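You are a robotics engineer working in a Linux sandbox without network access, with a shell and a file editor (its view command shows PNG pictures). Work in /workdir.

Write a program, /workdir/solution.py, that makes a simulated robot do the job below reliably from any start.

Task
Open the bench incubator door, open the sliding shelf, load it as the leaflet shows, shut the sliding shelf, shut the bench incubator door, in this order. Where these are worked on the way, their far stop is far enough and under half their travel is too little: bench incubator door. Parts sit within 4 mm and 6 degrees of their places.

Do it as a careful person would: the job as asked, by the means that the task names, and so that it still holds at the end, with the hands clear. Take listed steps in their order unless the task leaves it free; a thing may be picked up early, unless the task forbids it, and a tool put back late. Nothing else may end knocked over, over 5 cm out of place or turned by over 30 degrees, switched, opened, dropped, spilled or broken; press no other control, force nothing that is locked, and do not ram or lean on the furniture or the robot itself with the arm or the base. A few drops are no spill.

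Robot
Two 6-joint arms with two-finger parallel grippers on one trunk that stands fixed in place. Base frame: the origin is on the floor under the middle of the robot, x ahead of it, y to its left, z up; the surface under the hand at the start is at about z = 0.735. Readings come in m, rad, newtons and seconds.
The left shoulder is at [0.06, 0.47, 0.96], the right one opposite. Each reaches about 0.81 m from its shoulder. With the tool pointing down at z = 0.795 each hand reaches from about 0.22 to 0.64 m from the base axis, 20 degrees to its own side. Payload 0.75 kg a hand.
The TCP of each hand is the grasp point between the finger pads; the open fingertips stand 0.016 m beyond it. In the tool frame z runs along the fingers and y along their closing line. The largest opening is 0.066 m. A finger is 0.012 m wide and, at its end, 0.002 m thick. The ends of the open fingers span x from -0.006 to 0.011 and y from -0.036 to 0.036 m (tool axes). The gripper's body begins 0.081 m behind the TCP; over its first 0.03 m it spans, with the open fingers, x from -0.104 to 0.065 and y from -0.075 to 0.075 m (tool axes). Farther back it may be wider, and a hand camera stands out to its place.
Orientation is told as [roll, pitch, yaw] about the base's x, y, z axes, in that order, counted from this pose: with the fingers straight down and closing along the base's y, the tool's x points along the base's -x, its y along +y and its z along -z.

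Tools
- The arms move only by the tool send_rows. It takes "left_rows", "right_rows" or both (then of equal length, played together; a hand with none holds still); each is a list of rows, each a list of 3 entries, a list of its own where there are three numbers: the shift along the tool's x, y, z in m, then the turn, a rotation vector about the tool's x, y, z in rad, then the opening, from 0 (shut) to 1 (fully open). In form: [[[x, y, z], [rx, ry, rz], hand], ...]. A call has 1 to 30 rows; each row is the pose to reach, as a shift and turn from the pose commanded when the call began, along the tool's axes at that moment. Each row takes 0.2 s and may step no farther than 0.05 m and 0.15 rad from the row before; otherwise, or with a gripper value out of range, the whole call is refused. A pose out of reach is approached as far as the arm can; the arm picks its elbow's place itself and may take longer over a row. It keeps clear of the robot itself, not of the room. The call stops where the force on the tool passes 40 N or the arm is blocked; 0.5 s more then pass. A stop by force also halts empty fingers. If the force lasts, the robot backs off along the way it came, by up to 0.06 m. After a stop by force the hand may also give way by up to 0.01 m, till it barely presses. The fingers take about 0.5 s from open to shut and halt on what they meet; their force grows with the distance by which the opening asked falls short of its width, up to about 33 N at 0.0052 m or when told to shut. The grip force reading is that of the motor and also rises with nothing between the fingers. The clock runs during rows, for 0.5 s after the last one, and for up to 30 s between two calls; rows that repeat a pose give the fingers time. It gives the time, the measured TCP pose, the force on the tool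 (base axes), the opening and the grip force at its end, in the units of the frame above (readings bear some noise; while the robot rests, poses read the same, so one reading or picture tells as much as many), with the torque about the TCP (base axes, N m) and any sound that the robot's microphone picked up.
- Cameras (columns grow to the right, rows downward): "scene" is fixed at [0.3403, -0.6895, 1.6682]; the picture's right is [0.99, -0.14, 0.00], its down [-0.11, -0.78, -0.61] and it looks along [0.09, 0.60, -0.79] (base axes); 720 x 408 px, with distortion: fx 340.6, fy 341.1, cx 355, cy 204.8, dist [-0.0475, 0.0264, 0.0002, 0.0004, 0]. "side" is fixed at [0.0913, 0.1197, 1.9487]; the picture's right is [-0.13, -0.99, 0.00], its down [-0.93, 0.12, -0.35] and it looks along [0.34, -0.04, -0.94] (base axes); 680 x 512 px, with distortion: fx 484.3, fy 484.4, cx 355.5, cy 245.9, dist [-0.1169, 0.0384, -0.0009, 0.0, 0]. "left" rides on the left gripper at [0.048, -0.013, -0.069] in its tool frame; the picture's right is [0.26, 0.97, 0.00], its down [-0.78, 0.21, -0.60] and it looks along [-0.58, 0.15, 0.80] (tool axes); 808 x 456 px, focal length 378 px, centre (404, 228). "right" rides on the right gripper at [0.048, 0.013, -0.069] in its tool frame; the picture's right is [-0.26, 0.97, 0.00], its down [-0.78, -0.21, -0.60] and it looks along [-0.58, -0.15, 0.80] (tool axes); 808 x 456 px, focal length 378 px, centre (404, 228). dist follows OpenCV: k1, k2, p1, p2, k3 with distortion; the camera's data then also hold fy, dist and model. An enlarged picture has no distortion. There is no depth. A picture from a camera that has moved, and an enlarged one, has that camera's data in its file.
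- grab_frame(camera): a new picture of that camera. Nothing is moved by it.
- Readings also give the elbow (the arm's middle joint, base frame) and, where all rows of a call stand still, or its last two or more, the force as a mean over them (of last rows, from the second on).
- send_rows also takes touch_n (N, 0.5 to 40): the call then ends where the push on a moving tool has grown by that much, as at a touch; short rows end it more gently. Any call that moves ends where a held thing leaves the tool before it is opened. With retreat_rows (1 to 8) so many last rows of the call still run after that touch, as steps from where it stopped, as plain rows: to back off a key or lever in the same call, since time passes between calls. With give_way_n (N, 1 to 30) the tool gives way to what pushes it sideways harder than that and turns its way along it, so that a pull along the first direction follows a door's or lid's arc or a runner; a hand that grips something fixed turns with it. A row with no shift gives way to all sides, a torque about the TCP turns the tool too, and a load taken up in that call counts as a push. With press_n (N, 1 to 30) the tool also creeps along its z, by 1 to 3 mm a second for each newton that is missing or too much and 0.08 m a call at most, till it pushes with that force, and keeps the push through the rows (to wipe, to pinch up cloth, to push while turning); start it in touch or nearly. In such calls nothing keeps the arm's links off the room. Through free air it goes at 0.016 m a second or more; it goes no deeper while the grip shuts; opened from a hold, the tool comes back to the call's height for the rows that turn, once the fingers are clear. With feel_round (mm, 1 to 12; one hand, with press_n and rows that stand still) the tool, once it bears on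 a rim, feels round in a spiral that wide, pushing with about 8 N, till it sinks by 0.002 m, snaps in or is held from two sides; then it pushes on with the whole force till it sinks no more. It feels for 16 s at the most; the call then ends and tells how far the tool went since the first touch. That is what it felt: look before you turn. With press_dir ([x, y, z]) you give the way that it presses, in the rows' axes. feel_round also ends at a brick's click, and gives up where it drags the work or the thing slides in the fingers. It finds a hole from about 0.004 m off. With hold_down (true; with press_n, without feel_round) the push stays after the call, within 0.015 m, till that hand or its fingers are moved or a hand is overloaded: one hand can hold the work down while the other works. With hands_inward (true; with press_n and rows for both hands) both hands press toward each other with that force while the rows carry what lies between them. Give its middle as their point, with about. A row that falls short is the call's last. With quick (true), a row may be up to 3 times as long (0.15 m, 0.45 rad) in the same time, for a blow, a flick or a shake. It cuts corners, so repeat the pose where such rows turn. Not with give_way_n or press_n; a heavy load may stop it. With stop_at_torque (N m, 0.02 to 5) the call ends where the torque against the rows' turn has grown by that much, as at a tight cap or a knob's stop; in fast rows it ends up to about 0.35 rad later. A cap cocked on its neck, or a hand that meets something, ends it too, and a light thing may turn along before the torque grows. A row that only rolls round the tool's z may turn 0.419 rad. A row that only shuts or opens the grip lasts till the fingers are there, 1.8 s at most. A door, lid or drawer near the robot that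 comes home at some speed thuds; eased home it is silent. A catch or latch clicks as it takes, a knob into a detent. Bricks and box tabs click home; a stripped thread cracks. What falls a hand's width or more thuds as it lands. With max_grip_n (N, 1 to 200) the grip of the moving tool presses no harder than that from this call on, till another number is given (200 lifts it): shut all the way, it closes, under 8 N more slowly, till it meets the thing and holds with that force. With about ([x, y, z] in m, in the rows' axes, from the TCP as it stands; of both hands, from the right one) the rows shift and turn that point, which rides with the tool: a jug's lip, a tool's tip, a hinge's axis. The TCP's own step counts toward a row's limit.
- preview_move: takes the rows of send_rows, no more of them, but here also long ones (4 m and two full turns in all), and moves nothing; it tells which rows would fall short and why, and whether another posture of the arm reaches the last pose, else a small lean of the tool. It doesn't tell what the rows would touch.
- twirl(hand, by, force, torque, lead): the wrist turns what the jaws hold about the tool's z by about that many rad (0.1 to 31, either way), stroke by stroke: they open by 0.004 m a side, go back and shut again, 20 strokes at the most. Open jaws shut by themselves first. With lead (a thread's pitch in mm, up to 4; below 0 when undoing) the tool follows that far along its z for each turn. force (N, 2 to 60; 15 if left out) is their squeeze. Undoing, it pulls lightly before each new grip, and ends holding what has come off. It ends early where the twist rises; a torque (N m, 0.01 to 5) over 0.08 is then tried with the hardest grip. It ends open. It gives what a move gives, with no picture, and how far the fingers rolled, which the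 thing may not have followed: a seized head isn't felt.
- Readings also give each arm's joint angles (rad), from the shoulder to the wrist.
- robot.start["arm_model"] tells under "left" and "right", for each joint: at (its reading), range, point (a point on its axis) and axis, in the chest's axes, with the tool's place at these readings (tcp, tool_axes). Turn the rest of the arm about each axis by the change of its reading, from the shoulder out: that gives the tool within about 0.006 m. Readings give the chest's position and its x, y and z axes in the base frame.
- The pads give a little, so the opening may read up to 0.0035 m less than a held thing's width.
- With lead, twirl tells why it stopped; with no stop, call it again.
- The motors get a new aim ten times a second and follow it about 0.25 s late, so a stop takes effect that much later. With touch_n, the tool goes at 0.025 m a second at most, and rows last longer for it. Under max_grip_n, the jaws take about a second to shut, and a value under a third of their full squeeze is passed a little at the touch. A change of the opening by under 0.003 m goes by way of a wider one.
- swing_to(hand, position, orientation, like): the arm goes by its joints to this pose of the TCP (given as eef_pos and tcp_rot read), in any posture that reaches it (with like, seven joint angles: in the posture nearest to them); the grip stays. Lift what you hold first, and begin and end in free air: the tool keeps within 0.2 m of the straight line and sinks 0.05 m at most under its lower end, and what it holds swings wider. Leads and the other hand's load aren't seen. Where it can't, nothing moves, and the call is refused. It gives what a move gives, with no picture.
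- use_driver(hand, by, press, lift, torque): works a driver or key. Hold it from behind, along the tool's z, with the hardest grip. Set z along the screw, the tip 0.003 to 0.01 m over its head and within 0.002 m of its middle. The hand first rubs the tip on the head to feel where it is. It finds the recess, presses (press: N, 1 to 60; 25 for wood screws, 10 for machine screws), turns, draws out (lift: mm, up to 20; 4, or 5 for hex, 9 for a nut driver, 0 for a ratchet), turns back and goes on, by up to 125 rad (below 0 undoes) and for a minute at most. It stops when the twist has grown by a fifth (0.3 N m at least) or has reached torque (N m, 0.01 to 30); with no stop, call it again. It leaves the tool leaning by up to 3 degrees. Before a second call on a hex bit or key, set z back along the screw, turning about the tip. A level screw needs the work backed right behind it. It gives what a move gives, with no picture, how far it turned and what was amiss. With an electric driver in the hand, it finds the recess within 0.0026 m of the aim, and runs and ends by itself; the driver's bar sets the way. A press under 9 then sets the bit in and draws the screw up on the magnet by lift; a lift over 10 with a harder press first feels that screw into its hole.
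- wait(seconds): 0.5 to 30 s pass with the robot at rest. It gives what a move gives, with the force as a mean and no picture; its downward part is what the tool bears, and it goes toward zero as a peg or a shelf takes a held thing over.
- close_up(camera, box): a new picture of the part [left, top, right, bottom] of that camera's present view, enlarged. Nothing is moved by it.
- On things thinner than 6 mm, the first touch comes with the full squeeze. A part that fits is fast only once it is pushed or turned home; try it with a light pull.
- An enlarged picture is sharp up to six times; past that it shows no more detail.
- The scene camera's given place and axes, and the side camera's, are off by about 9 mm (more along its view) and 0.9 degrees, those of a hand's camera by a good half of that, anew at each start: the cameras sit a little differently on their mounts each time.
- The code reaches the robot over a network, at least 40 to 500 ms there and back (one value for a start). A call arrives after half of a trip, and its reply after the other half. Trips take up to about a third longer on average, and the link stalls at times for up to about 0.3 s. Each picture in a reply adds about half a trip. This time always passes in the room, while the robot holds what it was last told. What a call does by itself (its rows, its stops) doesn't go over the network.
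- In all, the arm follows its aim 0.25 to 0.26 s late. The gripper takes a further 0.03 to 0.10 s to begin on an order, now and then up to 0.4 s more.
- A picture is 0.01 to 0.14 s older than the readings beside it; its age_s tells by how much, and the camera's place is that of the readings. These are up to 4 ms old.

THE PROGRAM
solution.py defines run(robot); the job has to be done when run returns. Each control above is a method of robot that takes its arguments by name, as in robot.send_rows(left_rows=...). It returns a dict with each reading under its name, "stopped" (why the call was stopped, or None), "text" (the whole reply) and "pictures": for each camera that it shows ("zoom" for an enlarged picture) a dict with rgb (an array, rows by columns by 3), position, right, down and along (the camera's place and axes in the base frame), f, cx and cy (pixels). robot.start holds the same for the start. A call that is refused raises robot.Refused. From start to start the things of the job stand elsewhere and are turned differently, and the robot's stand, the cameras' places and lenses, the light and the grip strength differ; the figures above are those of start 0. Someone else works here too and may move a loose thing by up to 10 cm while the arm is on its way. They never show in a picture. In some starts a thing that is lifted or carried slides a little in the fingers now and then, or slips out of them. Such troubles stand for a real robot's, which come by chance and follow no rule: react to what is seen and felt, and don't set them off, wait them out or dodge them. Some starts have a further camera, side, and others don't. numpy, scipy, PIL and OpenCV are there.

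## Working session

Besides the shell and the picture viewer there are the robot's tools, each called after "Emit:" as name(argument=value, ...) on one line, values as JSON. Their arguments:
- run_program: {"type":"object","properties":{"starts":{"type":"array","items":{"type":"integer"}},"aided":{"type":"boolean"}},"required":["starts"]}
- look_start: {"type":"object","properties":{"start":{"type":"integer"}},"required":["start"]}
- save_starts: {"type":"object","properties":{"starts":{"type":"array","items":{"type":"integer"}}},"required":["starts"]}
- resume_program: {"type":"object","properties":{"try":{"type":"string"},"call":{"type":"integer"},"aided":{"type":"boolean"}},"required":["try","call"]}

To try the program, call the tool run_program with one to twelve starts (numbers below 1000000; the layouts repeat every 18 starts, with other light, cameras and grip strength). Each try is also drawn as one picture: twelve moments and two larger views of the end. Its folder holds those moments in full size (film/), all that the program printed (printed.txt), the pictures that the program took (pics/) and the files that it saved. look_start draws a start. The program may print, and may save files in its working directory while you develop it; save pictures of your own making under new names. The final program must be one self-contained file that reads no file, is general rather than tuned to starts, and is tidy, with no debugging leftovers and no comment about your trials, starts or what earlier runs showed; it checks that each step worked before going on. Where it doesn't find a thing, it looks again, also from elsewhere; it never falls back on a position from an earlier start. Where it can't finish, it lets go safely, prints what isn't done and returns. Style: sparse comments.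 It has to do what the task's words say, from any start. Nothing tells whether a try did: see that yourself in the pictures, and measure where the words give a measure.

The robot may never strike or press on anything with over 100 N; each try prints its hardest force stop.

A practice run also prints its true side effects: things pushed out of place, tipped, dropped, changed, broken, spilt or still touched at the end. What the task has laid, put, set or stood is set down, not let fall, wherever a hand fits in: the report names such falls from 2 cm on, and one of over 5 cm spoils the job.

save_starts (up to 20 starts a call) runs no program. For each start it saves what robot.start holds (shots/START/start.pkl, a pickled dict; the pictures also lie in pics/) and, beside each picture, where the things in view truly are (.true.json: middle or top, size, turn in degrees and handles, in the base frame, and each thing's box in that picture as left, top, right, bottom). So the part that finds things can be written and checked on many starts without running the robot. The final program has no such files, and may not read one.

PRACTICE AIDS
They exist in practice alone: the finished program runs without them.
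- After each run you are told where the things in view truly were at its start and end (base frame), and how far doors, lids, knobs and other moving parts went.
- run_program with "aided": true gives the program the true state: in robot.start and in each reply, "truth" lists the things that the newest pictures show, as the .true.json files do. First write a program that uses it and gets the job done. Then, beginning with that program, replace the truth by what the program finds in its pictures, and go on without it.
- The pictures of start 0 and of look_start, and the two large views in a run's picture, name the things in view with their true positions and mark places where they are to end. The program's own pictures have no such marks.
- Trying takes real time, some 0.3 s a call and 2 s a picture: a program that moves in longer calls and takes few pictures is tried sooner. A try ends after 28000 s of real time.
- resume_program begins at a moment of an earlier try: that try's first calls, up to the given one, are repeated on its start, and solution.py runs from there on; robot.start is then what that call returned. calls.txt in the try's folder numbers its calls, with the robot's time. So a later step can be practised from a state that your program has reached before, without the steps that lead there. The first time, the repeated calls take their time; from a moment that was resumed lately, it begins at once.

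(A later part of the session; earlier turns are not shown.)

```bash
cd /workdir; cat src/a_arm.py src/b_solid.py
```

```text
"""Load a bench incubator as its leaflet shows, with two soft arms and their hand cameras."""
import contextlib
import copy
import itertools

import cv2
import numpy as np
from scipy import ndimage, sparse
from scipy.sparse.csgraph import dijkstra
from scipy.spatial.transform import Rotation

DOWN = np.diag([-1.0, 1.0, -1.0])
SPAN = 0.066
TIP = 0.0164
PAD = 0.0033
WRIST = np.array([0, 0, 0, 1, 1, 1])
RANDOM = np.random.default_rng(0)


class Retry(Exception):
    """A step went wrong in a way that a fresh attempt can mend."""


# ---------------------------------------------------------------- geometry

def turn(vector):
    return cv2.Rodrigues(np.asarray(vector, float).reshape(3, 1))[0]


def rotvec(matrix):
    return Rotation.from_matrix(matrix).as_rotvec()


def about(axis, angles):
    angles = np.asarray(angles, float)
    i, j = (axis + 1) % 3, (axis + 2) % 3
    out = np.zeros(angles.shape + (3, 3))
    out[..., axis, axis] = 1
    out[..., i, i] = out[..., j, j] = np.cos(angles)
    out[..., j, i] = np.sin(angles)
    out[..., i, j] = -np.sin(angles)
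    return out


def pose(rotation, place=(0, 0, 0)):
    out = np.zeros(np.shape(rotation)[:-2] + (4, 4))
    out[..., :3, :3], out[..., :3, 3], out[..., 3, 3] = rotation, place, 1
    return out


def flat(x=0.0, y=0.0, z=0.0, yaw=0.0):
    return pose(about(2, yaw), (x, y, z))


def twist(six):
    return pose(turn(six[3:]), six[:3])


def inverse(frame):
    return np.linalg.inv(frame)


def carry(frame, points):
    return np.asarray(points, float) @ frame[:3, :3].T + frame[:3, 3]


def yaw_of(frame):
    return np.arctan2(frame[1, 0], frame[0, 0])


def wrap(angle, period=2 * np.pi):
    return (angle + period / 2) % period - period / 2


def norm(vectors):
    return np.linalg.norm(vectors, axis=-1)


def unit(vectors):
    return vectors / (norm(vectors)[..., None] + 1e-12)


def between(first, last, count):
    spin = rotvec(last[:3, :3] @ first[:3, :3].T)
    return np.array([pose(turn(spin * t) @ first[:3, :3], first[:3, 3] * (1 - t) + last[:3, 3] * t)
                     for t in np.linspace(0, 1, count)])


# ---------------------------------------------------------------- arms

class Link:
    """The robot together with its latest readings."""

    def __init__(self, robot):
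        self.robot = robot
        self.readings = robot.start

    def call(self, name, **arguments):
        try:
            reply = getattr(self.robot, name)(**arguments)
        except self.robot.Refused as refusal:
            raise Retry(f"{name} was refused: {refusal}") from None
        if "time_s" in reply:
            self.readings = reply
        return reply


class Arm:
    """One arm, steered in true joint angles: the readings plus the calibrated offsets."""

    def __init__(self, link, name):
        self.link, self.name = link, name
        self.side = 1 if name == "left" else -1
        start = link.robot.start
        model = start["arm_model"][name]
        points = np.array(model["point"])
        upper = points[3] - points[1]
        self.shoulder = points[1] + start["chest position"]
        self.upper, self.fore = norm(upper), norm(points[5] - points[3])
        self.hand = norm(model["tcp"] - points[5])
        self.crook = np.arccos(upper[2] / self.upper) - model["at"][1]
        self.limits = np.array(model["range"])[[0, 1, 3, 4, 5, 6]] + [0.17, -0.17]
        self.offsets = np.zeros(6)
        self.mount = self.given_mount = inverse(self.read_pose()) @ given_camera(start["pictures"][name])
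        self.ordered = self.open_shot = None
        self.opening = SPAN
        self.heading = np.zeros(6)
        self.trim = np.zeros(6)
        self.aimed = self.q

    def frames(self, q):
        """Tool pose, a point on each joint's axis, and the axes."""
        q = np.asarray(q, float)
        waist = about(2, q[..., 0])
        fore = waist @ about(1, q[..., 1] + q[..., 2])
        rolled = fore @ about(2, q[..., 3])
        tool = rolled @ about(1, q[..., 4]) @ about(2, q[..., 5])
        elbow = self.shoulder + self.upper * (waist @ about(1, q[..., 1] + self.crook))[..., 2]
        wrist = elbow + self.fore * fore[..., 2]
        shoulder = np.broadcast_to(self.shoulder, elbow.shape)
        points = np.stack([shoulder, shoulder, elbow, wrist, wrist, wrist], -2)
        axes = np.stack([waist[..., 2], waist[..., 1], waist[..., 1],
                         fore[..., 2], rolled[..., 1], tool[..., 2]], -2)
        return pose(tool, wrist + self.hand * tool[..., 2]), points, axes

    def forward(self, q):
        return self.frames(q)[0]

    def angles(self, tool):
        tool = np.asarray(tool)
        reach = tool[..., :3, 3] - self.hand * tool[..., :3, 2] - self.shoulder
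        cosine = (norm(reach) ** 2 - self.upper ** 2 - self.fore ** 2) / (2 * self.upper * self.fore)
        bend = np.arccos(np.clip(cosine, -1, 1))
        waist = np.arctan2(reach[..., 1], reach[..., 0])
        lean = (np.arctan2(norm(reach[..., :2]), reach[..., 2])
                - np.arctan2(self.fore * np.sin(bend), self.upper + self.fore * np.cos(bend)))
        rest = np.swapaxes(about(2, waist) @ about(1, lean + bend), -1, -2) @ tool[..., :3, :3]
        return np.stack([waist, lean - self.crook, bend + self.crook,
                         np.arctan2(rest[..., 1, 2], rest[..., 0, 2]),
                         np.arccos(np.clip(rest[..., 2, 2], -1, 1)),
                         np.arctan2(rest[..., 2, 1], -rest[..., 2, 0])], -1)

    def allows(self, q, slack=0.0):
        inside = (q > self.limits[:, 0] - slack) & (q < self.limits[:, 1] + slack)
        return inside.all(-1) & (q[..., 2] - self.crook > 0.36 - slack) & (q[..., 4] > 0.3 - slack)

    def read_pose(self):
        readings = self.link.readings
        rotation = Rotation.from_euler("xyz", readings[self.name + "_tcp_rot"]).as_matrix() @ DOWN
        return pose(rotation, readings[self.name + "_eef_pos"])

    @property
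    def q(self):
        return self.angles(self.read_pose()) + self.offsets

    @property
    def tool(self):
        return self.forward(self.q)

    @property
    def gap(self):
        return self.link.readings[self.name + "_opening"]

    def order_for(self, q, heading):
        """The pose to command so that sag and friction leave the joints at q."""
        tool, points, axes = self.frames(q)
        weights = ((2, 7.8, (points[1] + points[2]) / 2), (3, 8.8, (points[2] + points[3]) / 2),
                   (5, 8.8, carry(tool, [-0.01, 0, -0.11])))
        torque = np.zeros(6)
        for joints, weight, place in weights:
            torque[:joints] += (axes * np.cross(place - points, [0, 0, -weight])).sum(1)[:joints]
        sag = torque * [0, 0.003, 0.0022, 0.011, 0, 0]
        friction = np.abs(torque) * [0, 0.0016, 0, 0, 0, 0] + [0.0037, 0.008, 0.009, 0.0027, 0.004, 0.0035]
        return self.forward(q - self.offsets - sag + friction * heading + self.trim)

    def resync(self):
        """Make the commanded pose known again, where the arm stands."""
        self.heading, self.trim, self.aimed = np.zeros(6), np.zeros(6), self.q
        order = self.order_for(self.q, self.heading)
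        angles = Rotation.from_matrix(order[:3, :3] @ DOWN).as_euler("xyz")
        self.ordered = self.read_pose()
        self.link.call("swing_to", hand=self.name, position=order[:3, 3].tolist(), orientation=angles.tolist())
        self.ordered = order

    def play(self, path, **options):
        """Send one row for each set of joint angles."""
        if self.ordered is None:
            self.resync()
        orders, last = [self.ordered], self.aimed
        for q in path:
            self.heading = np.clip(self.heading + (q - last) / 0.0005, -1, 1)
            order, last = self.order_for(q, self.heading), q
            step = inverse(orders[-1]) @ order
            count = int(max(norm(step[:3, 3]) / 0.048, norm(rotvec(step[:3, :3])) / 0.145))
            orders.extend(between(orders[-1], order, count + 2)[1:])
        self.aimed = last
        for first in range(1, len(orders), 30):
            self.send(orders[first:first + 30], **options)

    def send(self, orders, **options):
        steps = inverse(self.ordered) @ np.array(orders)
        rows = [[step[:3, 3].tolist(), rotvec(step[:3, :3]).tolist(), self.opening / SPAN] for step in steps]
        reply = self.link.call("send_rows", **{self.name + "_rows": rows}, **options)
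        self.ordered = None if reply["stopped"] else orders[-1]
        if reply["stopped"]:
            self.aimed = self.q
            raise Retry(f"the {self.name} arm was stopped: {reply['stopped']}")

    def follow(self, corners, pace=0.035, **options):
        """Go through joint angles, easing in and out; pace is the longest step of a row."""
        corners = np.vstack([self.aimed, corners])
        steps = np.diff(corners, axis=0)
        sizes = np.maximum(norm(steps * [0.5, 0.4, 0.3, 0.2, 0.2, 0]), 0.27 * np.abs(steps[:, 0] - steps[:, 5]))
        along = np.r_[0, np.cumsum(sizes + 1e-9)]
        for count in itertools.count(2):
            row = np.arange(count)
            speeds = np.minimum(pace, np.minimum(0.008 * (row + 1) ** 1.3, 0.0012 * (count - row) ** 2))
            if speeds.sum() >= along[-1]:
                break
        marks = np.cumsum(speeds) / speeds.sum() * along[-1]
        self.play(np.stack([np.interp(marks, along, joint) for joint in corners.T], 1), **options)

    def line(self, goal, pace=0.02, **options):
        self.follow(self.angles(between(self.forward(self.aimed), goal, 9)[1:]), pace, **options)

    def correct(self):
        """Push on with the joints that fell short, and bring back those that went too far."""
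        error = self.aimed - self.q
        turning = (error * self.heading < 0.9 * np.abs(error)) & (np.abs(error) > 0.004)
        self.heading = np.where(turning, np.sign(error), self.heading)
        self.trim += 0.7 * error.clip(-0.008, 0.008) * ~turning
        self.play([self.aimed] * 2)

    def relax(self):
        """Order the pose that the arm has, so that it stops pushing."""
        self.aimed, self.heading = self.q, np.zeros(6)
        self.play([self.aimed])

    def aim(self, goal, point):
        """Trim the wrist so that the shoulder alone takes a point of the hand to its place at goal.

        The heavy joints stick and slip, so they rest; a fading shake frees the light ones of friction.
        """
        self.aimed, self.heading = self.q, np.zeros(6)
        for done in range(9):
            q = self.q
            for _ in range(2):
                tool, points, axes = self.frames(q)
                here = carry(tool, point)
                effect = np.c_[np.cross(axes, here - points), 0.05 * axes[:, 2]].T * [0, 1, 0, 1, 1, 1]
                error = np.r_[carry(goal, point) - here, 0.05 * rotvec(goal[:3, :3] @ tool[:3, :3].T)[2]]
                q = q + np.linalg.solve(effect.T @ effect + 1e-4 * np.eye(6), effect.T @ error)
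            change = np.clip((q - self.q) * WRIST, -0.05, 0.05)
            dbg('      aim', effect @ change * 1e3, (q - self.q) * 1e3)  # DEV
            if done and norm((effect @ change)[[0, 1, 3]]) < 0.00035 + 0.00006 * done:
                break
            self.trim += (self.aimed - self.q) * (1 - 0.6 * WRIST)
            self.aimed = self.q + change
            self.send([self.order_for(self.aimed + WRIST * shake / 1000, self.heading)
                       for shake in (17, -17, 14, -13, 11, -10, 8, -6, 4, 0)])

    def dip(self, height):
        """Lower the hand to a height by the shoulder alone."""
        tool = self.forward(self.aimed)
        self.follow(self.aimed + np.eye(6)[1] * (tool[2, 3] - height) / norm((tool[:3, 3] - self.shoulder)[:2]), 0.003)

    def grip(self, opening, **options):
        if self.ordered is None:
            self.resync()
        self.opening = float(np.clip(opening, 0, SPAN))
        self.send([self.ordered], **options)

    def look(self):
        shot = Shot(self, self.link.call("grab_frame", camera=self.name)["pictures"][self.name])
        if self.opening == SPAN:
            self.open_shot = shot
        return shot


def given_camera(picture):
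    axes = np.stack([picture["right"], picture["down"], picture["along"]], 1)
    return pose(Rotation.from_matrix(axes).as_matrix(), picture["position"])


# ---------------------------------------------------------------- solids

CORNERS = np.array(list(itertools.product((-1, 1), repeat=3)), float)[:, ::-1]


def block(x, y, z, frame=np.eye(4)):
    """The eight corners of a box, from its limits in mm."""
    limits = np.array([x, y, z]) / 1000
    return carry(frame, limits.mean(1) + CORNERS * np.ptp(limits, axis=1) / 2)[None]


def loft(*sections):
    """Solids between rectangles (z, x from, x to, y from, y to) in mm."""
    rings = [[(x, y, z) for y in (y0, y1) for x in (x0, x1)] for z, x0, x1, y0, y1 in sections]
    return np.array([a + b for a, b in zip(rings, rings[1:])]) / 1000


def join(*solids):
    return np.concatenate([np.zeros((0, 8, 3)), *solids])


FINGER = loft((16.4, -1.7, 8.5, 0, 2), (-52, -23, 30, 0, 25), (-75, -17, 24, 0, 25))
PALM = join(loft((-75, -20, 19, -75, 75), (-97.5, -27, 19, -75, 75)),
            loft((-97, -38, 14, -15, 15), (-133, -42, 18, -18, 18)),
            loft((-92, -106, -80, -21, 21), (-137, -106, -30, -21, 21)),
            loft((-68, 44, 62, -25, -3), (-91, 19, 65, -26, 0)))
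WRIST_LINK = join(block((-15, 14), (-27, 27), (-12, 62)), block((-36, 12), (-17, 17), (10, 67)))
FOREARM = loft((15, -18, 18, -24, 24), (-70, -22, 22, -27, 27), (-330, -40, 40, -40, 40))


def fingers(gap):
    one = FINGER + [0, gap / 2, 0]
    return join(one, one * [1, -1, 1])


def arm_solids(arm, q, gap, load=join()):
    """The solids of hand, load and forearm for each row of q."""
    tool, points, axes = arm.frames(q)
    groups = [(tool, join(fingers(gap), PALM * [1, arm.side, 1], load))]
    for along, solid in ((axes[:, 5], WRIST_LINK), (axes[:, 3], FOREARM)):
        groups.append((pose(np.stack([np.cross(axes[:, 4], along), axes[:, 4], along], -1), points[:, 5]), solid))
    return np.concatenate([solids @ np.swapaxes(frames[:, None, :3, :3], -1, -2) + frames[:, None, None, :3, 3]
                           for frames, solids in groups], 1)


def box_axes(boxes):
    edges = boxes[:, [1, 2, 4]] - boxes[:, :1]
    return boxes.mean(1), unit(edges), norm(edges) / 2


def clearance(solids, boxes, enough=0.02):
    """For each group of convex solids, its separation from the nearest box (below zero: overlap)."""
    result = np.full(len(solids), enough)
    low, high = solids.min(2), solids.max(2)
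    close = np.ones(solids.shape[:2] + (len(boxes),), bool)
    for axis in range(3):
        close &= low[..., axis, None] < boxes[..., axis].max(1) + enough
        close &= high[..., axis, None] > boxes[..., axis].min(1) - enough
    middles, axes, halves = box_axes(boxes)
    pairs = np.argwhere(close)
    for first in range(0, len(pairs), 3000):
        group, part, box = pairs[first:first + 3000].T
        local = (solids[group, part] - middles[box, None]) @ np.swapaxes(axes[box], 1, 2)
        square = (np.maximum(local.min(1), -local.max(1)) - halves[box]).max(1)
        near = square < enough
        local, half = local[near], halves[box[near]]
        edges = local[:, [1, 2, 4, 5, 6, 7]] - local[:, [0, 0, 0, 1, 2, 3]]
        faces = np.cross(edges[:, [0, 0, 0, 1, 1]], edges[:, [1, 2, 5, 2, 5]])
        ways = unit(np.concatenate([faces, np.cross(edges[:, :, None], np.eye(3)).reshape(-1, 18, 3) + 1e-8], 1))
        spans = local @ np.swapaxes(ways, 1, 2)
        apart = np.maximum(spans.min(1), -spans.max(1)) - (np.abs(ways) @ half[:, :, None])[..., 0]
        np.minimum.at(result, group[near], np.maximum(square[near], apart.max(1, initial=-1)))
    return result


def hidden(eye, points, boxes):
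    """Which points have a box between them and the eye."""
    middles, axes, halves = box_axes(boxes)
    start = np.einsum("bij,bj->bi", axes, eye - middles)[:, None]
    rays = (points - eye) @ np.swapaxes(axes, 1, 2) + 1e-12
    reach = np.abs((halves[:, None] - 0.0003) / rays)
    enter, leave = (-start / rays - reach).max(2), (-start / rays + reach).min(2)
    return ((enter < leave) & (enter > 0) & (leave < 1)).any(0)
```

```bash
cd /workdir; cat src/c_vision.py src/d_calib.py
```

```text
# ---------------------------------------------------------------- pictures

class Shot:
    """A picture of a hand camera with the place it was taken from."""

    def __init__(self, arm, picture):
        self.arm, self.rgb, self.gap = arm, picture["rgb"], arm.gap
        self.focal, self.centre = picture["f"], np.array([picture["cx"], picture["cy"]]) - 0.5
        self.given = given_camera(picture)
        self.given_mount = inverse(arm.read_pose()) @ self.given
        self.locate()

    def stand(self, tool):
        self.tool, self.camera = tool, tool @ self.arm.mount
        self.eye = self.camera[:3, 3]
        return self

    def locate(self):
        self.read = self.arm.angles(self.given @ inverse(self.arm.given_mount))
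        self.stand(self.arm.forward(self.read + self.arm.offsets))
        self.free = np.zeros(self.rgb.shape[:2], np.uint8)
        self.free[3:-3, 3:-3] = 1
        for finger in fingers(self.gap)[::2]:
            hull = cv2.convexHull(self.project(carry(self.tool, finger)).astype(np.int32))
            cv2.fillConvexPoly(self.free, hull, 0)
            cv2.polylines(self.free, [hull], True, 0, 9)

    def project(self, points):
        local = (points - self.eye) @ self.camera[:3, :3]
        return local[..., :2] / np.maximum(local[..., 2:], 0.002) * self.focal + self.centre

    def rays(self, pixels):
        return unit(np.c_[(pixels - self.centre) / self.focal, np.ones(len(pixels))])

    def on_level(self, pixels, height):
        rays = self.rays(pixels) @ self.camera[:3, :3].T
        return self.eye + rays * (height - self.eye[2]) / np.minimum(rays[:, 2:], -0.01)

    def shows(self, points, blockers=join()):
        pixels = np.clip(self.project(points), 0, np.array(self.free.shape[::-1]) - 1).astype(int)
        seen = self.free[pixels[:, 1], pixels[:, 0]] > 0
        seen[seen] = ~hidden(self.eye, points[seen], blockers)
        return seen

    def colours(self, pixels):
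        pixels = pixels.astype(np.float32)
        return cv2.remap(self.rgb, pixels[..., 0], pixels[..., 1], cv2.INTER_LINEAR,
                         borderMode=cv2.BORDER_REPLICATE).astype(np.float32)


def edge(first, last, one, other, rim=True, radius=0.0, step=3.0):
    """Samples along an edge (mm): point, tangent, both faces' normals, (silhouette only, rounding), tint."""
    first, last = np.array(first, float), np.array(last, float)
    count = max(1, round(norm(last - first) / step))
    points = first + (last - first) * (np.arange(count)[:, None] + 0.5) / count
    return np.array([[point / 1000, unit(last - first), one, other, (rim, radius / 1000, 0), (0, 0, 0)]
                     for point in points])


def tinted(tint, *edges):
    """Edges whose inside differs from their outside in this direction of colour."""
    edges = np.concatenate(edges)
    edges[:, 5] = tint
    return edges


def prism(corners, low, high, radius=0.0, step=3.0, lid=False):
    """Edges of an upright prism. Only its silhouette counts, and with lid its whole top outline."""
    corners = np.array(corners, float)
    sides = unit(np.roll(corners, -1, 0) - corners)
    normals = np.c_[sides[:, 1], -sides[:, 0], np.zeros(len(corners))]
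    mitres = (normals + np.roll(normals, 1, 0))[:, :2]
    corners = corners - 2 * radius * mitres / norm(mitres)[:, None] ** 2
    low, high, parts = low + radius, high - radius, []
    for a, b, normal, before in zip(corners, np.roll(corners, -1, 0), normals, np.roll(normals, 1, 0)):
        parts.append(edge([*a, high], [*b, high], (0, 0, 1), normal, not lid, radius, step))
        if high > low:
            parts.append(edge([*a, low], [*b, low], (0, 0, -1), normal, True, radius, step))
            parts.append(edge([*a, low], [*a, high], normal, before, True, radius, step))
    return np.concatenate(parts)


def outline(corners, height, step=3.0):
    return prism(corners, height, height, step=step, lid=True)


def rectangle(length, width, x=0.0, y=0.0):
    return np.array([(-1, -1), (1, -1), (1, 1), (-1, 1)]) * [length / 2, width / 2] + [x, y]


def circle(radius, x=0.0, y=0.0, count=36):
    angles = np.arange(count) * 2 * np.pi / count
    return np.c_[np.cos(angles), np.sin(angles)] * radius / np.cos(np.pi / count) + [x, y]


def moved(frame, edges):
    out = edges.copy()
    out[:, :4] = edges[:, :4] @ frame[:3, :3].T
    out[:, 0] += frame[:3, 3]
    return out


def trace(edges, shots, basis, reach, blockers):
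    """Contrast across each visible edge sample, and how the sample moves as the basis frame is twisted."""
    steps = np.arange(-reach - 1, reach + 2)
    profiles, effects = [np.zeros((0, 2 * reach + 1))], [np.zeros((0, 6))]
    for shot in shots:
        facing = (edges[:, 2:4] * (shot.eye - edges[:, :1])).sum(2) > 0
        seen = edges[np.where(edges[:, 4, 0] > 0, facing[:, 0] != facing[:, 1], facing.any(1))]
        seen = seen[shot.shows(seen[:, 0], blockers)]
        sight = unit(seen[:, 0] - shot.eye)
        across = np.cross(seen[:, 1], sight)
        seen, across = seen[norm(across) > 0.3], unit(across[norm(across) > 0.3])
        if not len(seen):
            continue
        across *= np.where((across * (seen[:, 2] + seen[:, 3])).sum(1, keepdims=True) < 0, -1, 1)
        points = seen[:, 0] + across * seen[:, 4, 1:2]
        pixels = shot.project(points)
        along = unit(shot.project(points + 1e-4 * seen[:, 1]) - pixels)
        normal = along[:, ::-1] * [1, -1]
        scale = ((shot.project(points + 1e-4 * across) - pixels) * normal).sum(1, keepdims=True) / 1e-4
        line = pixels[:, None] + (normal * np.sign(scale))[:, None] * steps[:, None]
        strip = sum(shot.colours(line + along[:, None] * aside) for aside in (-2, -1, 0, 1, 2)) / 5
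        change = strip[:, :-2] - strip[:, 2:]
        profiles.append(np.where(seen[:, 5:].any(2), (change * seen[:, 5:]).sum(2).clip(0), norm(change)))
        effects.append(np.abs(scale) * np.c_[across @ basis[:3, :3],
                                             np.cross(points - basis[:3, 3], across) @ basis[:3, :3]])
    return np.concatenate(profiles), np.concatenate(effects)


def nearest_peaks(profiles, expected, width):
    """For each profile, the place of the clearest peak near the expected one, and its weight."""
    before, here, after = profiles[:, :-2], profiles[:, 1:-1], profiles[:, 2:]
    places = np.arange(here.shape[1]) - here.shape[1] // 2 + (after - before) / np.maximum(
        2 * (2 * here - before - after), 1e-6)
    weights = ((here >= before) & (here > after)) * here ** 2 / (here ** 2 + 12 ** 2)
    weights = weights / (1 + ((places - expected[:, None]) / width) ** 2) ** 2
    best = (np.arange(len(here)), weights.argmax(1))
    return np.where(weights[best] > 0, places[best], 0), weights[best]


class Fit:
    """The pose near a guess at which a model's edges match the pictures.

    spread gives how far off the guess may be (three shifts, three turns) in the axes of basis.
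    """

    def __init__(self, edges, guess, shots, spread, blockers=join(), basis=None):
        self.frame, self.basis = guess, guess if basis is None else basis
        self.spread, self.change = np.array(spread, float) + 1e-7, np.zeros(6)
        profiles, effects = trace(moved(guess, edges), shots, self.basis, 36, blockers)
        self.count, self.support = len(effects), 0.0
        if self.count < 12:
            return
        self.shift(self.search(profiles, effects))
        for widths in ((2.5, 2, 1.5), (1.5, 1.2, 1.2)):
            profiles, effects = trace(moved(self.frame, edges), shots, self.basis, 5, blockers)
            step, prior = np.zeros(6), np.diag(9 / self.spread ** 2)
            for width in widths:
                places, weights = nearest_peaks(profiles, effects @ step, width)
                self.firmness = effects.T * weights @ effects
                self.pull = effects.T * weights @ places
                step = np.linalg.solve(self.firmness + prior, self.pull - prior @ self.change)
            self.pull -= self.firmness @ step
            self.shift(step)
        self.count, mean = len(weights), weights.sum() / (len(weights) + 5)
        sides = np.c_[effects[:, :2], -effects[:, :2]].argmax(1)
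        by_side = (np.bincount(sides, weights, 4) + 5 * mean) / (np.bincount(sides, minlength=4) + 5)
        self.support = np.sqrt(mean * min(mean, 2 * by_side.min()))

    def shift(self, step):
        after = self.basis @ twist(step)
        self.frame, self.basis = after @ inverse(self.basis) @ self.frame, after
        self.change += step

    def search(self, profiles, effects):
        random = np.random.default_rng(0)
        some = random.permutation(len(effects))[:350]
        profiles, effects = profiles[some], effects[some].astype(np.float32)
        crests = (profiles >= ndimage.maximum_filter1d(profiles, 3)) * profiles / (profiles + 30) * (profiles > 8)
        places = np.arange(crests.shape[1])
        best = np.zeros((1, 6))
        for size, width, count in ((1, 2.5, 3000), (0.25, 1.6, 1500), (0.08, 1.0, 800)):
            smooth = np.max([np.roll(crests, k, 1) * np.exp(-(k / width) ** 2 / 2) for k in range(-6, 7)], 0)
            smooth[:, [0, -1]] = 0.15
            trials = best[np.arange(count) % len(best)] + random.uniform(-size, size, (count, 6)) * self.spread
            trials = np.vstack([best, trials]).astype(np.float32)
            index = np.clip(trials @ effects.T + (len(places) / 2), 0, places[-1]).astype(np.int32)
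            scores = smooth[np.arange(len(effects)), index].mean(1)
            scores *= 1 - 0.03 * ((trials / self.spread) ** 2).mean(1)
            best = trials[np.argsort(-scores)[:12]]
        return best[0].astype(float)


# ---------------------------------------------------------------- calibration

FINGER_EDGES = (((0, 0, 15.55), (7, 0.1, 15.8)), ((-2.3, 0.17, 13), (-15.7, 3.8, -25)),
                ((9.02, 2.6, 13), (14.01, 13.63, -12)))
FAULTS = [0.02, 0.015, 0.015, 0.05, 0.05, 0.05, 0.008, 0.008, 0.008, 0.012, 0.012, 0.012]


def features(shot):
    grey = cv2.cvtColor(shot.rgb, cv2.COLOR_RGB2GRAY)
    dark = cv2.morphologyEx((grey < 60).astype(np.uint8), cv2.MORPH_OPEN, np.ones((15, 15)))
    sift = cv2.SIFT_create(700, contrastThreshold=0.02, enable_precise_upscale=True)
    keys, codes = sift.detectAndCompute(grey, 1 - cv2.dilate(dark, np.ones((19, 19))))
    small = [i for i, key in enumerate(keys) if key.size < 14]
    if len(small) < 2:
        return np.zeros((2, 3)), np.zeros((2, 128))
    return shot.rays(np.array([keys[i].pt for i in small])), unit(np.sqrt(codes[small]))


def matches(shots):
    """Pairs of rays that look at the same spot: both pictures' numbers, then both rays."""
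    found, rows = [features(shot) for shot in shots], []
    for i, j in itertools.combinations(range(len(shots)), 2):
        likeness = found[i][1] @ found[j][1].T
        a, b = np.arange(len(likeness)), likeness.argmax(1)
        top, mutual = likeness[a, b], likeness.argmax(0)[b] == a
        likeness[a, b] = 0
        sure = mutual & (1 - top < 0.6 * (1 - likeness.max(1)))
        rows.append(np.c_[np.tile([i, j], (sure.sum(), 1)), found[i][0][sure], found[j][0][b[sure]]])
    rows = np.concatenate(rows)
    return rows[:, 0].astype(int), rows[:, 1].astype(int), rows[:, 2:5], rows[:, 5:]


def finger_fit(arm, shots):
    """How the fingers, the only sharp thing in the mean of an arm's pictures, lie before its camera."""
    mean = copy.copy(shots[0])
    mean.rgb = (sum(shot.rgb.astype(np.float32) for shot in shots) / len(shots)).astype(np.uint8)
    half = 500 * np.mean([shot.gap for shot in shots])
    mean.free = np.pad(np.ones_like(mean.free)[8:-8, 8:-8], 8)
    edges = np.concatenate([edge(*((np.array(line) + [0, half, 0]) * [1, side, 1]), (0, 0, -1), (0, 0, -1), False, 0, 1)
                            for line in FINGER_EDGES for side in (1, -1)])
    return Fit(edges, mean.tool, [mean], [0.003, 0.003, 0.005, 0.003, 0.003, 0.01], basis=mean.camera)


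class Calibration:
    """Finds joint offsets and camera mounts that make matched rays meet."""

    def __init__(self, arms, shots):
        self.arms, self.shots = arms, shots
        self.pairs = matches(shots)
        self.values = np.zeros(24 + 6 * len(shots))
        self.firmness = np.diag(np.r_[FAULTS * 2, np.tile([1.5e-4] * 3 + [5e-4] * 3, len(shots))] ** -2.0)
        self.pull = np.zeros(len(self.values))
        for arm in arms:
            mounts = np.mean([shot.given_mount for shot in self.of(arm)], 0)
            arm.given_mount = pose(Rotation.from_matrix(mounts[:3, :3]).as_matrix(), mounts[:3, 3])
        self.apply()
        self.solve((30, 20, 20, 12, 8, 5, 3, 2, 2, 1.5, 1, 1))
        for number, arm in enumerate(arms):
            fit, part = finger_fit(arm, self.of(arm)), slice(12 * number + 6, 12 * number + 12)
            dbg('fingers', arm.name, round(fit.support, 2), fit.change * 1e3)  # DEV
            if fit.support > 0.6:
                soften = np.linalg.inv(np.eye(6) + fit.firmness @ np.diag([1.5e-4] * 3 + [1e-3] * 3) ** 2)
                self.firmness[part, part] += soften @ fit.firmness
                self.pull[part] = soften @ (fit.firmness @ (self.values[part] - fit.change) - fit.pull)
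        self.solve((1.5, 1, 0.7, 0.7, 0.5, 0.5))

    def of(self, arm):
        return [shot for shot in self.shots if shot.arm is arm]

    def apply(self):
        for arm, faults in zip(self.arms, self.values[:24].reshape(2, 12)):
            arm.offsets, arm.mount = faults[:6].copy(), arm.given_mount @ twist(faults[6:])
        for shot in self.shots:
            shot.locate()

    def cameras(self, loose):
        """Each picture's camera pose, and how these follow from the unknowns."""
        count = len(self.shots)
        cameras, effect = np.zeros((count, 4, 4)), np.c_[np.zeros((6 * count, 24)), np.eye(6 * count) * loose]
        for k, (shot, own) in enumerate(zip(self.shots, self.values[24:].reshape(-1, 6))):
            _, points, axes = shot.arm.frames(shot.read + shot.arm.offsets)
            first = 12 * self.arms.index(shot.arm)
            effect[6 * k:6 * k + 6, first:first + 12] = np.c_[np.c_[np.cross(axes, shot.eye - points), axes].T,
                                                              np.kron(np.eye(2), shot.camera[:3, :3])]
            cameras[k] = pose(turn(own[3:]) @ shot.camera[:3, :3], shot.eye + own[:3])
        return cameras, effect

    def solve(self, widths):
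        i, j, first, second = self.pairs
        count, six = len(self.shots), np.arange(6)
        for width in widths:
            cameras, effect = self.cameras(width < 1.9)
            a = np.einsum("nij,nj->ni", cameras[i, :3, :3], first)
            b = np.einsum("nij,nj->ni", cameras[j, :3, :3], second)
            base, plane = cameras[j, :3, 3] - cameras[i, :3, 3], np.cross(a, b)
            turn_a, turn_b = np.cross(a, np.cross(b, base)), np.cross(b, np.cross(base, a))
            pixel = np.hypot(norm(turn_a), norm(turn_b)) / self.shots[0].focal + 1e-9
            misses = (plane * base).sum(1) / pixel
            ahead = (np.cross(base, b) * plane).sum(1) > 0.12 * norm(plane) ** 2
            weights = ahead / (1 + (misses / width) ** 2) ** 2
            weights /= (1 + np.bincount(i * count + j, weights)[i * count + j] / 30) * max(width, 0.6) ** 2
            slopes = sparse.csr_matrix(((np.c_[-plane, turn_a, plane, turn_b] / pixel[:, None]).ravel(),
                                        np.c_[6 * i[:, None] + six, 6 * j[:, None] + six].ravel(),
                                        12 * np.arange(len(i) + 1)), (len(i), 6 * count))
            firmness = effect.T @ (slopes.T @ slopes.multiply(weights[:, None])).toarray() @ effect + self.firmness
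            self.values += np.linalg.solve(firmness, self.pull - self.firmness @ self.values
                                           - effect.T @ (slopes.T @ (weights * misses)))
            self.apply()
        self.doubt = np.sqrt(np.diag(np.linalg.inv(firmness))[:24])

    def level(self, landmarks, blockers):
        """Solve again, knowing at which height each landmark (edges, frame, height) stands."""
        effects = self.cameras(False)[1].reshape(len(self.shots), 6, -1)
        for edges, frame, height in landmarks:
            total = drift = 0
            for shot, effect in zip(self.shots, effects):
                profiles, slopes = trace(moved(frame, edges), [shot], flat(*shot.eye), 5, blockers)
                firmness = slopes.T[:3] * nearest_peaks(profiles, np.zeros(len(slopes)), 1.2)[1] @ slopes
                total, drift = total + firmness[:, :3], drift + firmness @ effect
            rise = np.linalg.solve(total, drift)[2]
            self.firmness += np.outer(rise, rise) / 0.0004 ** 2
            self.pull += rise * (rise @ self.values + height - frame[2, 3]) / 0.0004 ** 2
        self.solve((1, 0.7, 0.5, 0.5))
```

```bash
cd /workdir; cat src/e_scene.py src/f_find.py
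```

```text
# ---------------------------------------------------------------- what is on the bench

TABLE = 0.735
TRAY_HEIGHT = 0.024
LIGHT, PINK, ORANGE, YELLOW = np.array([(0.6, 0.6, 0.6), (1.4, -1, -0.4), (1, 0, -1), (0.5, 0.5, -1)])
BLUE = -ORANGE


class Nest:
    """Four corner guides on the shelf, in mm."""

    def __init__(self, x, y, length, width, arm, height, tint):
        self.frame, self.height = flat(x / 1000, y / 1000), height / 1000
        shape = np.array([(0, 0), (0, -arm), (2.3, -arm), (2.3, 2.3), (-arm, 2.3), (-arm, 0)]) + [length / 2, width / 2]
        corners = [(shape * [i, j] + [x, y], i * j) for i in (1, -1) for j in (1, -1)]
        self.edges = tinted(tint, *[prism(corner[::way], 0, height) for corner, way in corners])
        self.solid = join(*[block(*corner[[k, 3]].T, (0, height)) for corner, _ in corners for k in (1, 5)])


NESTS = {"pan": Nest(64.2, -52.6, 53, 133, 16, 7.5, -LIGHT), "logger": Nest(74.5, 89, 33, 53, 10, 7, -LIGHT),
         "carrier": Nest(-17.7, 89, 131, 89, 16, 6, -LIGHT), "orange": Nest(-20, -12.7, 75.3, 53.3, 10, 60.5, ORANGE),
         "blue": Nest(-20, -99, 75.3, 53.3, 10, 60.5, BLUE)}
WELLS = np.array([(42, 22.25, 6), (42, -22.25, 6), (-42, -22.25, 6), (-42, 22.25, 6)]) / 1000
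WELL_DEPTH = 0.0032

SHELF = join(block((-90, 92), (-138, 138), (-4, 0)), *[nest.solid for nest in NESTS.values()])
SHELF_HANDLE = block((-115, -91), (27, 35), (0, 37))
SHELF_EDGES = np.concatenate([nest.edges for nest in NESTS.values()])

FRONT = pose(np.array([[0, 0, -1], [-1, 0, 0], [0, 1, 0]]))
CABINET = join(block((0, 245), (-164, 164), (204, 239)), block((0, 245), (-164, 164), (0, 79)),
               block((0, 245), (146, 164), (0, 239)), block((0, 245), (-164, -146), (0, 239)),
               block((225, 245), (-164, 164), (0, 239)), block((-10, 4), (-177, -163), (65, 207)))
CABINET_EDGES = moved(FRONT, tinted(-LIGHT, outline(rectangle(52, 16.2, 65.1, 224.1), 0.4),
                                    outline(rectangle(52, 16.2, 123.4, 224.1), 0.4),
                                    outline(rectangle(322, 21.5, 0, 222), 0.4, 6)))
DOOR = block((-14, 1), (8.5, 335), (65, 206))
DOOR_HANDLE = block((-53, -14), (303, 317), (100, 192))
DOOR_EDGES = tinted(LIGHT, outline(rectangle(14.6, 326.2, -6.8, 171.6), 206.6, 4))
GROUND = join(block((-200, 182), (-900, 900), (0, 838)), block((200, 1000), (-900, 900), (0, 1000 * TABLE)))
ROOM = join(block((-600, 500), (640, 900), (0, 900)), block((10, 300), (195, 640), (0, 85)),
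            block((70, 300), (195, 640), (0, 285)))


class Grasp:
    """A hold with the pads, bite above their tips, at (x, y, z) of a thing (mm)."""

    def __init__(self, width, x, z, pitch, flip=0, yaw=0.0, roll=0.0, y=0.0, bite=5, slack=14, cost=0.0):
        rotation = about(2, yaw) @ about(0, roll) @ about(1, pitch) @ about(2, flip * np.pi) @ DOWN
        self.pads = np.array([PAD, 0, TIP - bite / 1000])
        self.tool = pose(rotation, np.array([x, y, z]) / 1000) @ flat(*-self.pads)
        self.width, self.ajar, self.wide = np.array([width, width + 4, width + slack]) / 1000
        self.cost = cost + 2 * pitch ** 2 + 2 * roll ** 2 + abs(x) / 20
        self.args = (width, x, round(z), pitch, flip, round(yaw, 1), roll)  # DEV

    def holds(self, gap):
        return max(self.width - 0.005, self.width / 2) < gap < self.width + 0.003


class Kind:
    """A sort of thing. Its mark is the patch by which it is spotted: tint, outline and place (mm)."""

    def __init__(self, name, tint, mark, mark_at, edges, solid, turns, grasps, raised=0.0):
        self.name, self.tint, self.mark, self.mark_at = name, tint, mark, np.array(mark_at) / 1000
        self.edges, self.solid, self.grasps = np.concatenate(edges), join(*solid), grasps
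        self.turns = flat(yaw=np.arange(turns) * 2 * np.pi / turns)
        self.round, self.raised = turns > 2, raised


def flask(name, tint):
    cap = moved(pose(about(1, -np.pi / 2), (0, 0, 0.0147)), prism(circle(10.4, count=24), 43, 58.5, step=1.5))
    liquid = prism(rectangle(67.3, 44.1), 1.6, 6.4)
    grasps = [Grasp(50, x, z, pitch, flip, cost=z / 6 - 2)
              for x in (-10, 0, 8) for z in (14, 20) for pitch in LEANS for flip in (0, 1)]
    grasps += [Grasp(21, -51, 14.7, pitch, flip, roll=roll, bite=4.5, slack=8) for flip in (0, 1)
               for pitch in (0, -0.2, -0.35, -0.45, -0.55, -0.7) for roll in (0, -0.3, -0.45, -0.55, -0.65)]
    return Kind(name + " flask", tint, rectangle(25.9, 39.8), (15, 0, 26.3),
                [tinted(tint, outline(rectangle(25.9, 39.8, 15), 26.3, 1.5), cap),
                 tinted(PINK, liquid[liquid[:, 0, 0] < -0.01])],
                [block((-36, 36), (-25, 25), (0, 26)), block((-59, -36), (-10.5, 10.5), (4, 25.5))],
                1, grasps, raised=TRAY_HEIGHT)


LEANS = (-0.75, -0.5, -0.25, 0, 0.25, 0.5, 0.75)
FLASKS = {"orange": flask("orange", ORANGE), "blue": flask("blue", BLUE)}
LOGGER = Kind("logger", YELLOW + LIGHT / 3, rectangle(49, 29), (0, 0, 17),
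              [tinted(YELLOW + LIGHT / 3, prism(rectangle(50, 30), 0, 20, 3.5, 1.5)),
               tinted(-YELLOW, outline(rectangle(38.2, 16.3, 0, 4.5), 20, 1.5))],
              [block((-25, 25), (-15, 15), (0, 20))], 2,
              [Grasp(width, 0, z, pitch, yaw=yaw, cost=z / 6 - 2) for width, yaw in ((30, 0), (50, np.pi / 2))
               for z in (12, 15) for pitch in LEANS + (-0.62, 0.62)])
PAN = Kind("pan", LIGHT / 2, rectangle(123, 43), (0, 0, 20),
           [tinted(LIGHT, outline(rectangle(120.5, 41), 19.4))], [block((-65, 65), (-25, 25), (0, 24))], 2,
           [Grasp(50, x, 12, pitch) for x in (-30, 0, 30) for pitch in LEANS])
PAN_PINCH = Grasp(2.4, 64, 24.2, 0.52, 1, np.pi / 2, y=-12)
PAN_WAY = np.array([flat(-0.012, 0.089), flat(0.029, 0.1, 0, 0.3), flat(0.07, 0.06, 0, 0.38)]) @ flat(yaw=np.pi / 2)
CARRIER = Kind("carrier", -LIGHT / 2, rectangle(128, 86), (0, 0, 4),
               [tinted(-LIGHT, outline(rectangle(128, 86), 4))],
               [block((-64, 64), (-43, 43), (0, 4)), block((-3, 3), (-19, 19), (0, 34))], 2,
               [Grasp(6, 0, 20, pitch, yaw=np.pi / 2) for pitch in LEANS]
               + [Grasp(38, 0, 20, pitch, cost=25) for pitch in LEANS])
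DISH = Kind("dish", PINK + LIGHT / 3, circle(18.3), (0, 0, 7),
            [tinted(PINK, outline(circle(16.9, count=60), 4.5)), tinted(LIGHT, prism(circle(19.25), 4.5, 12))],
            [block((-19.3, 19.3), (-8, 8), (0, 12), flat(yaw=k * np.pi / 4)) for k in range(4)], 24,
            [Grasp(38.5, 0, 10 + 3 * abs(pitch), pitch) for pitch in (-0.45, -0.3, -0.15, 0, 0.15, 0.3, 0.45)])
STOCK = {PAN: 1, CARRIER: 1, LOGGER: 1, DISH: 4, FLASKS["orange"]: 3, FLASKS["blue"]: 3}


# ---------------------------------------------------------------- finding things

CELL = 0.002
GOOD_FIT, POOR_FIT = 0.33, 0.2
AREA = np.array([(0.18, -0.7), (0.76, 0.72)])


def likeness(shot, tint):
    """How much of a tint each pixel has, against the picture's own grey."""
    rgb = cv2.blur(shot.rgb, (3, 3)).astype(np.float32) + 20
    return np.log(rgb) @ np.float32(tint) * 2.5


def slopes(shots, tint, low, size, height, blockers):
    """A map, at one height, of how the likeness to a tint changes, averaged over the pictures."""
    total, views = np.zeros((2, *size), np.float32), np.full(size, 0.15, np.float32)
    for shot in shots:
        first, last = (np.clip((shot.eye[:2] + reach - low) / CELL, 0, size).astype(int) for reach in (-0.3, 0.3))
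        if min(last - first) < 8:
            continue
        window = np.s_[first[0]:last[0], first[1]:last[1]]
        points = np.dstack([*(np.mgrid[window] * CELL + low[:, None, None]), np.full(last - first, height)])
        coarse = points[2::4, 2::4]
        seen = shot.shows(coarse.reshape(-1, 3), blockers).reshape(coarse.shape[:2]).astype(np.float32)
        seen = cv2.resize(seen, points.shape[1::-1]) > 0.99
        weight = seen * unit(shot.eye - points)[..., 2] ** 2
        pixels = shot.project(points).astype(np.float32)
        level = cv2.remap(likeness(shot, tint), pixels[..., 0], pixels[..., 1], cv2.INTER_LINEAR)
        slope = np.array(np.gradient(cv2.GaussianBlur(level, (0, 0), 0.8)))
        total[(..., *window)] += weight * slope / (np.hypot(*slope) + 0.15)
        views[window] += weight
    return total / views


def spot(kind, shots, floor, blockers, area=AREA, most=3):
    """Fits of the likeliest things of a kind that stand at the height of floor."""
    size = ((area[1] - area[0]) / CELL).astype(int)
    field = slopes(shots, kind.tint, area[0], size, floor + kind.mark_at[2], blockers)
    yaws, scores = np.arange(1 if kind.round else 30) * np.pi / 30, []
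    for yaw in yaws:
        shape = np.zeros((91, 91), np.uint8)
        corners = kind.mark @ about(2, yaw)[:2, :2].T / (1000 * CELL) + 45
        cv2.fillPoly(shape, [np.round(corners[:, ::-1] * 16).astype(np.int32)], 255, cv2.LINE_AA, 4)
        pattern = np.array(np.gradient(shape.astype(np.float32)))
        pattern /= np.hypot(*pattern).sum()
        scores.append(sum(cv2.filter2D(field[k], -1, pattern[k], borderType=cv2.BORDER_CONSTANT) for k in (0, 1)))
    best, fits = np.max(scores, 0), []
    for _ in range(most):
        i, j = np.unravel_index(best.argmax(), size)
        if best[i, j] < 0.12:
            break
        place = flat(*(area[0] + CELL * np.array([i, j])), floor, yaws[np.argmax([score[i, j] for score in scores])])
        spread = [0.005, 0.005, 0.005, 0, 0, 0 if kind.round else 0.12]
        fit = max((Fit(kind.edges, place @ flat(yaw=yaw) @ flat(-kind.mark_at[0]), shots, spread, blockers)
                   for yaw in (0, np.pi)), key=lambda fit: fit.support * fit.count)
        fit.score = best[i, j]
        fits.append(fit)
        cv2.circle(best, (int(j), int(i)), 15, 0, -1)
    return fits


def find_cabinet(shots):
    """The incubator's frame, by way of its two red displays."""
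    digits = [np.zeros((0, 3))]
    for shot in shots:
        red, green, blue = cv2.split(shot.rgb.astype(np.float32))
        lit = (red > 90) & (red > 2.5 * np.maximum(green, blue)) & (cv2.blur(green, (9, 9)) < 60)
        digits.append(shot.on_level(np.argwhere(lit)[:, ::-1], TABLE + 0.224))
    digits = np.concatenate(digits)[:, :2]
    digits = digits[((digits > AREA[0]) & (digits < AREA[1])).all(1)]
    if len(digits) < 30:
        return None
    some = digits[::1 + len(digits) // 500]
    crowd = (np.abs(some[:, None] - some) < [0.02, 0.065]).all(2)
    x, y = np.percentile(some[crowd[crowd.sum(1).argmax()]], [10, 90], axis=0).mean(0)
    fit = max((Fit(CABINET_EDGES, flat(x, y + 0.094 + shift, TABLE), shots, [0.015, 0.015, 0.006, 0, 0, 0.06])
               for shift in (-0.02, 0, 0.02)), key=lambda fit: fit.support)
    dbg('cabinet', len(digits), x, y + 0.094, fit.support, fit.count, fit.frame[:3, 3] * 1e3, np.degrees(yaw_of(fit.frame)))  # DEV
    return fit.frame if fit.support > 0.3 else None
```

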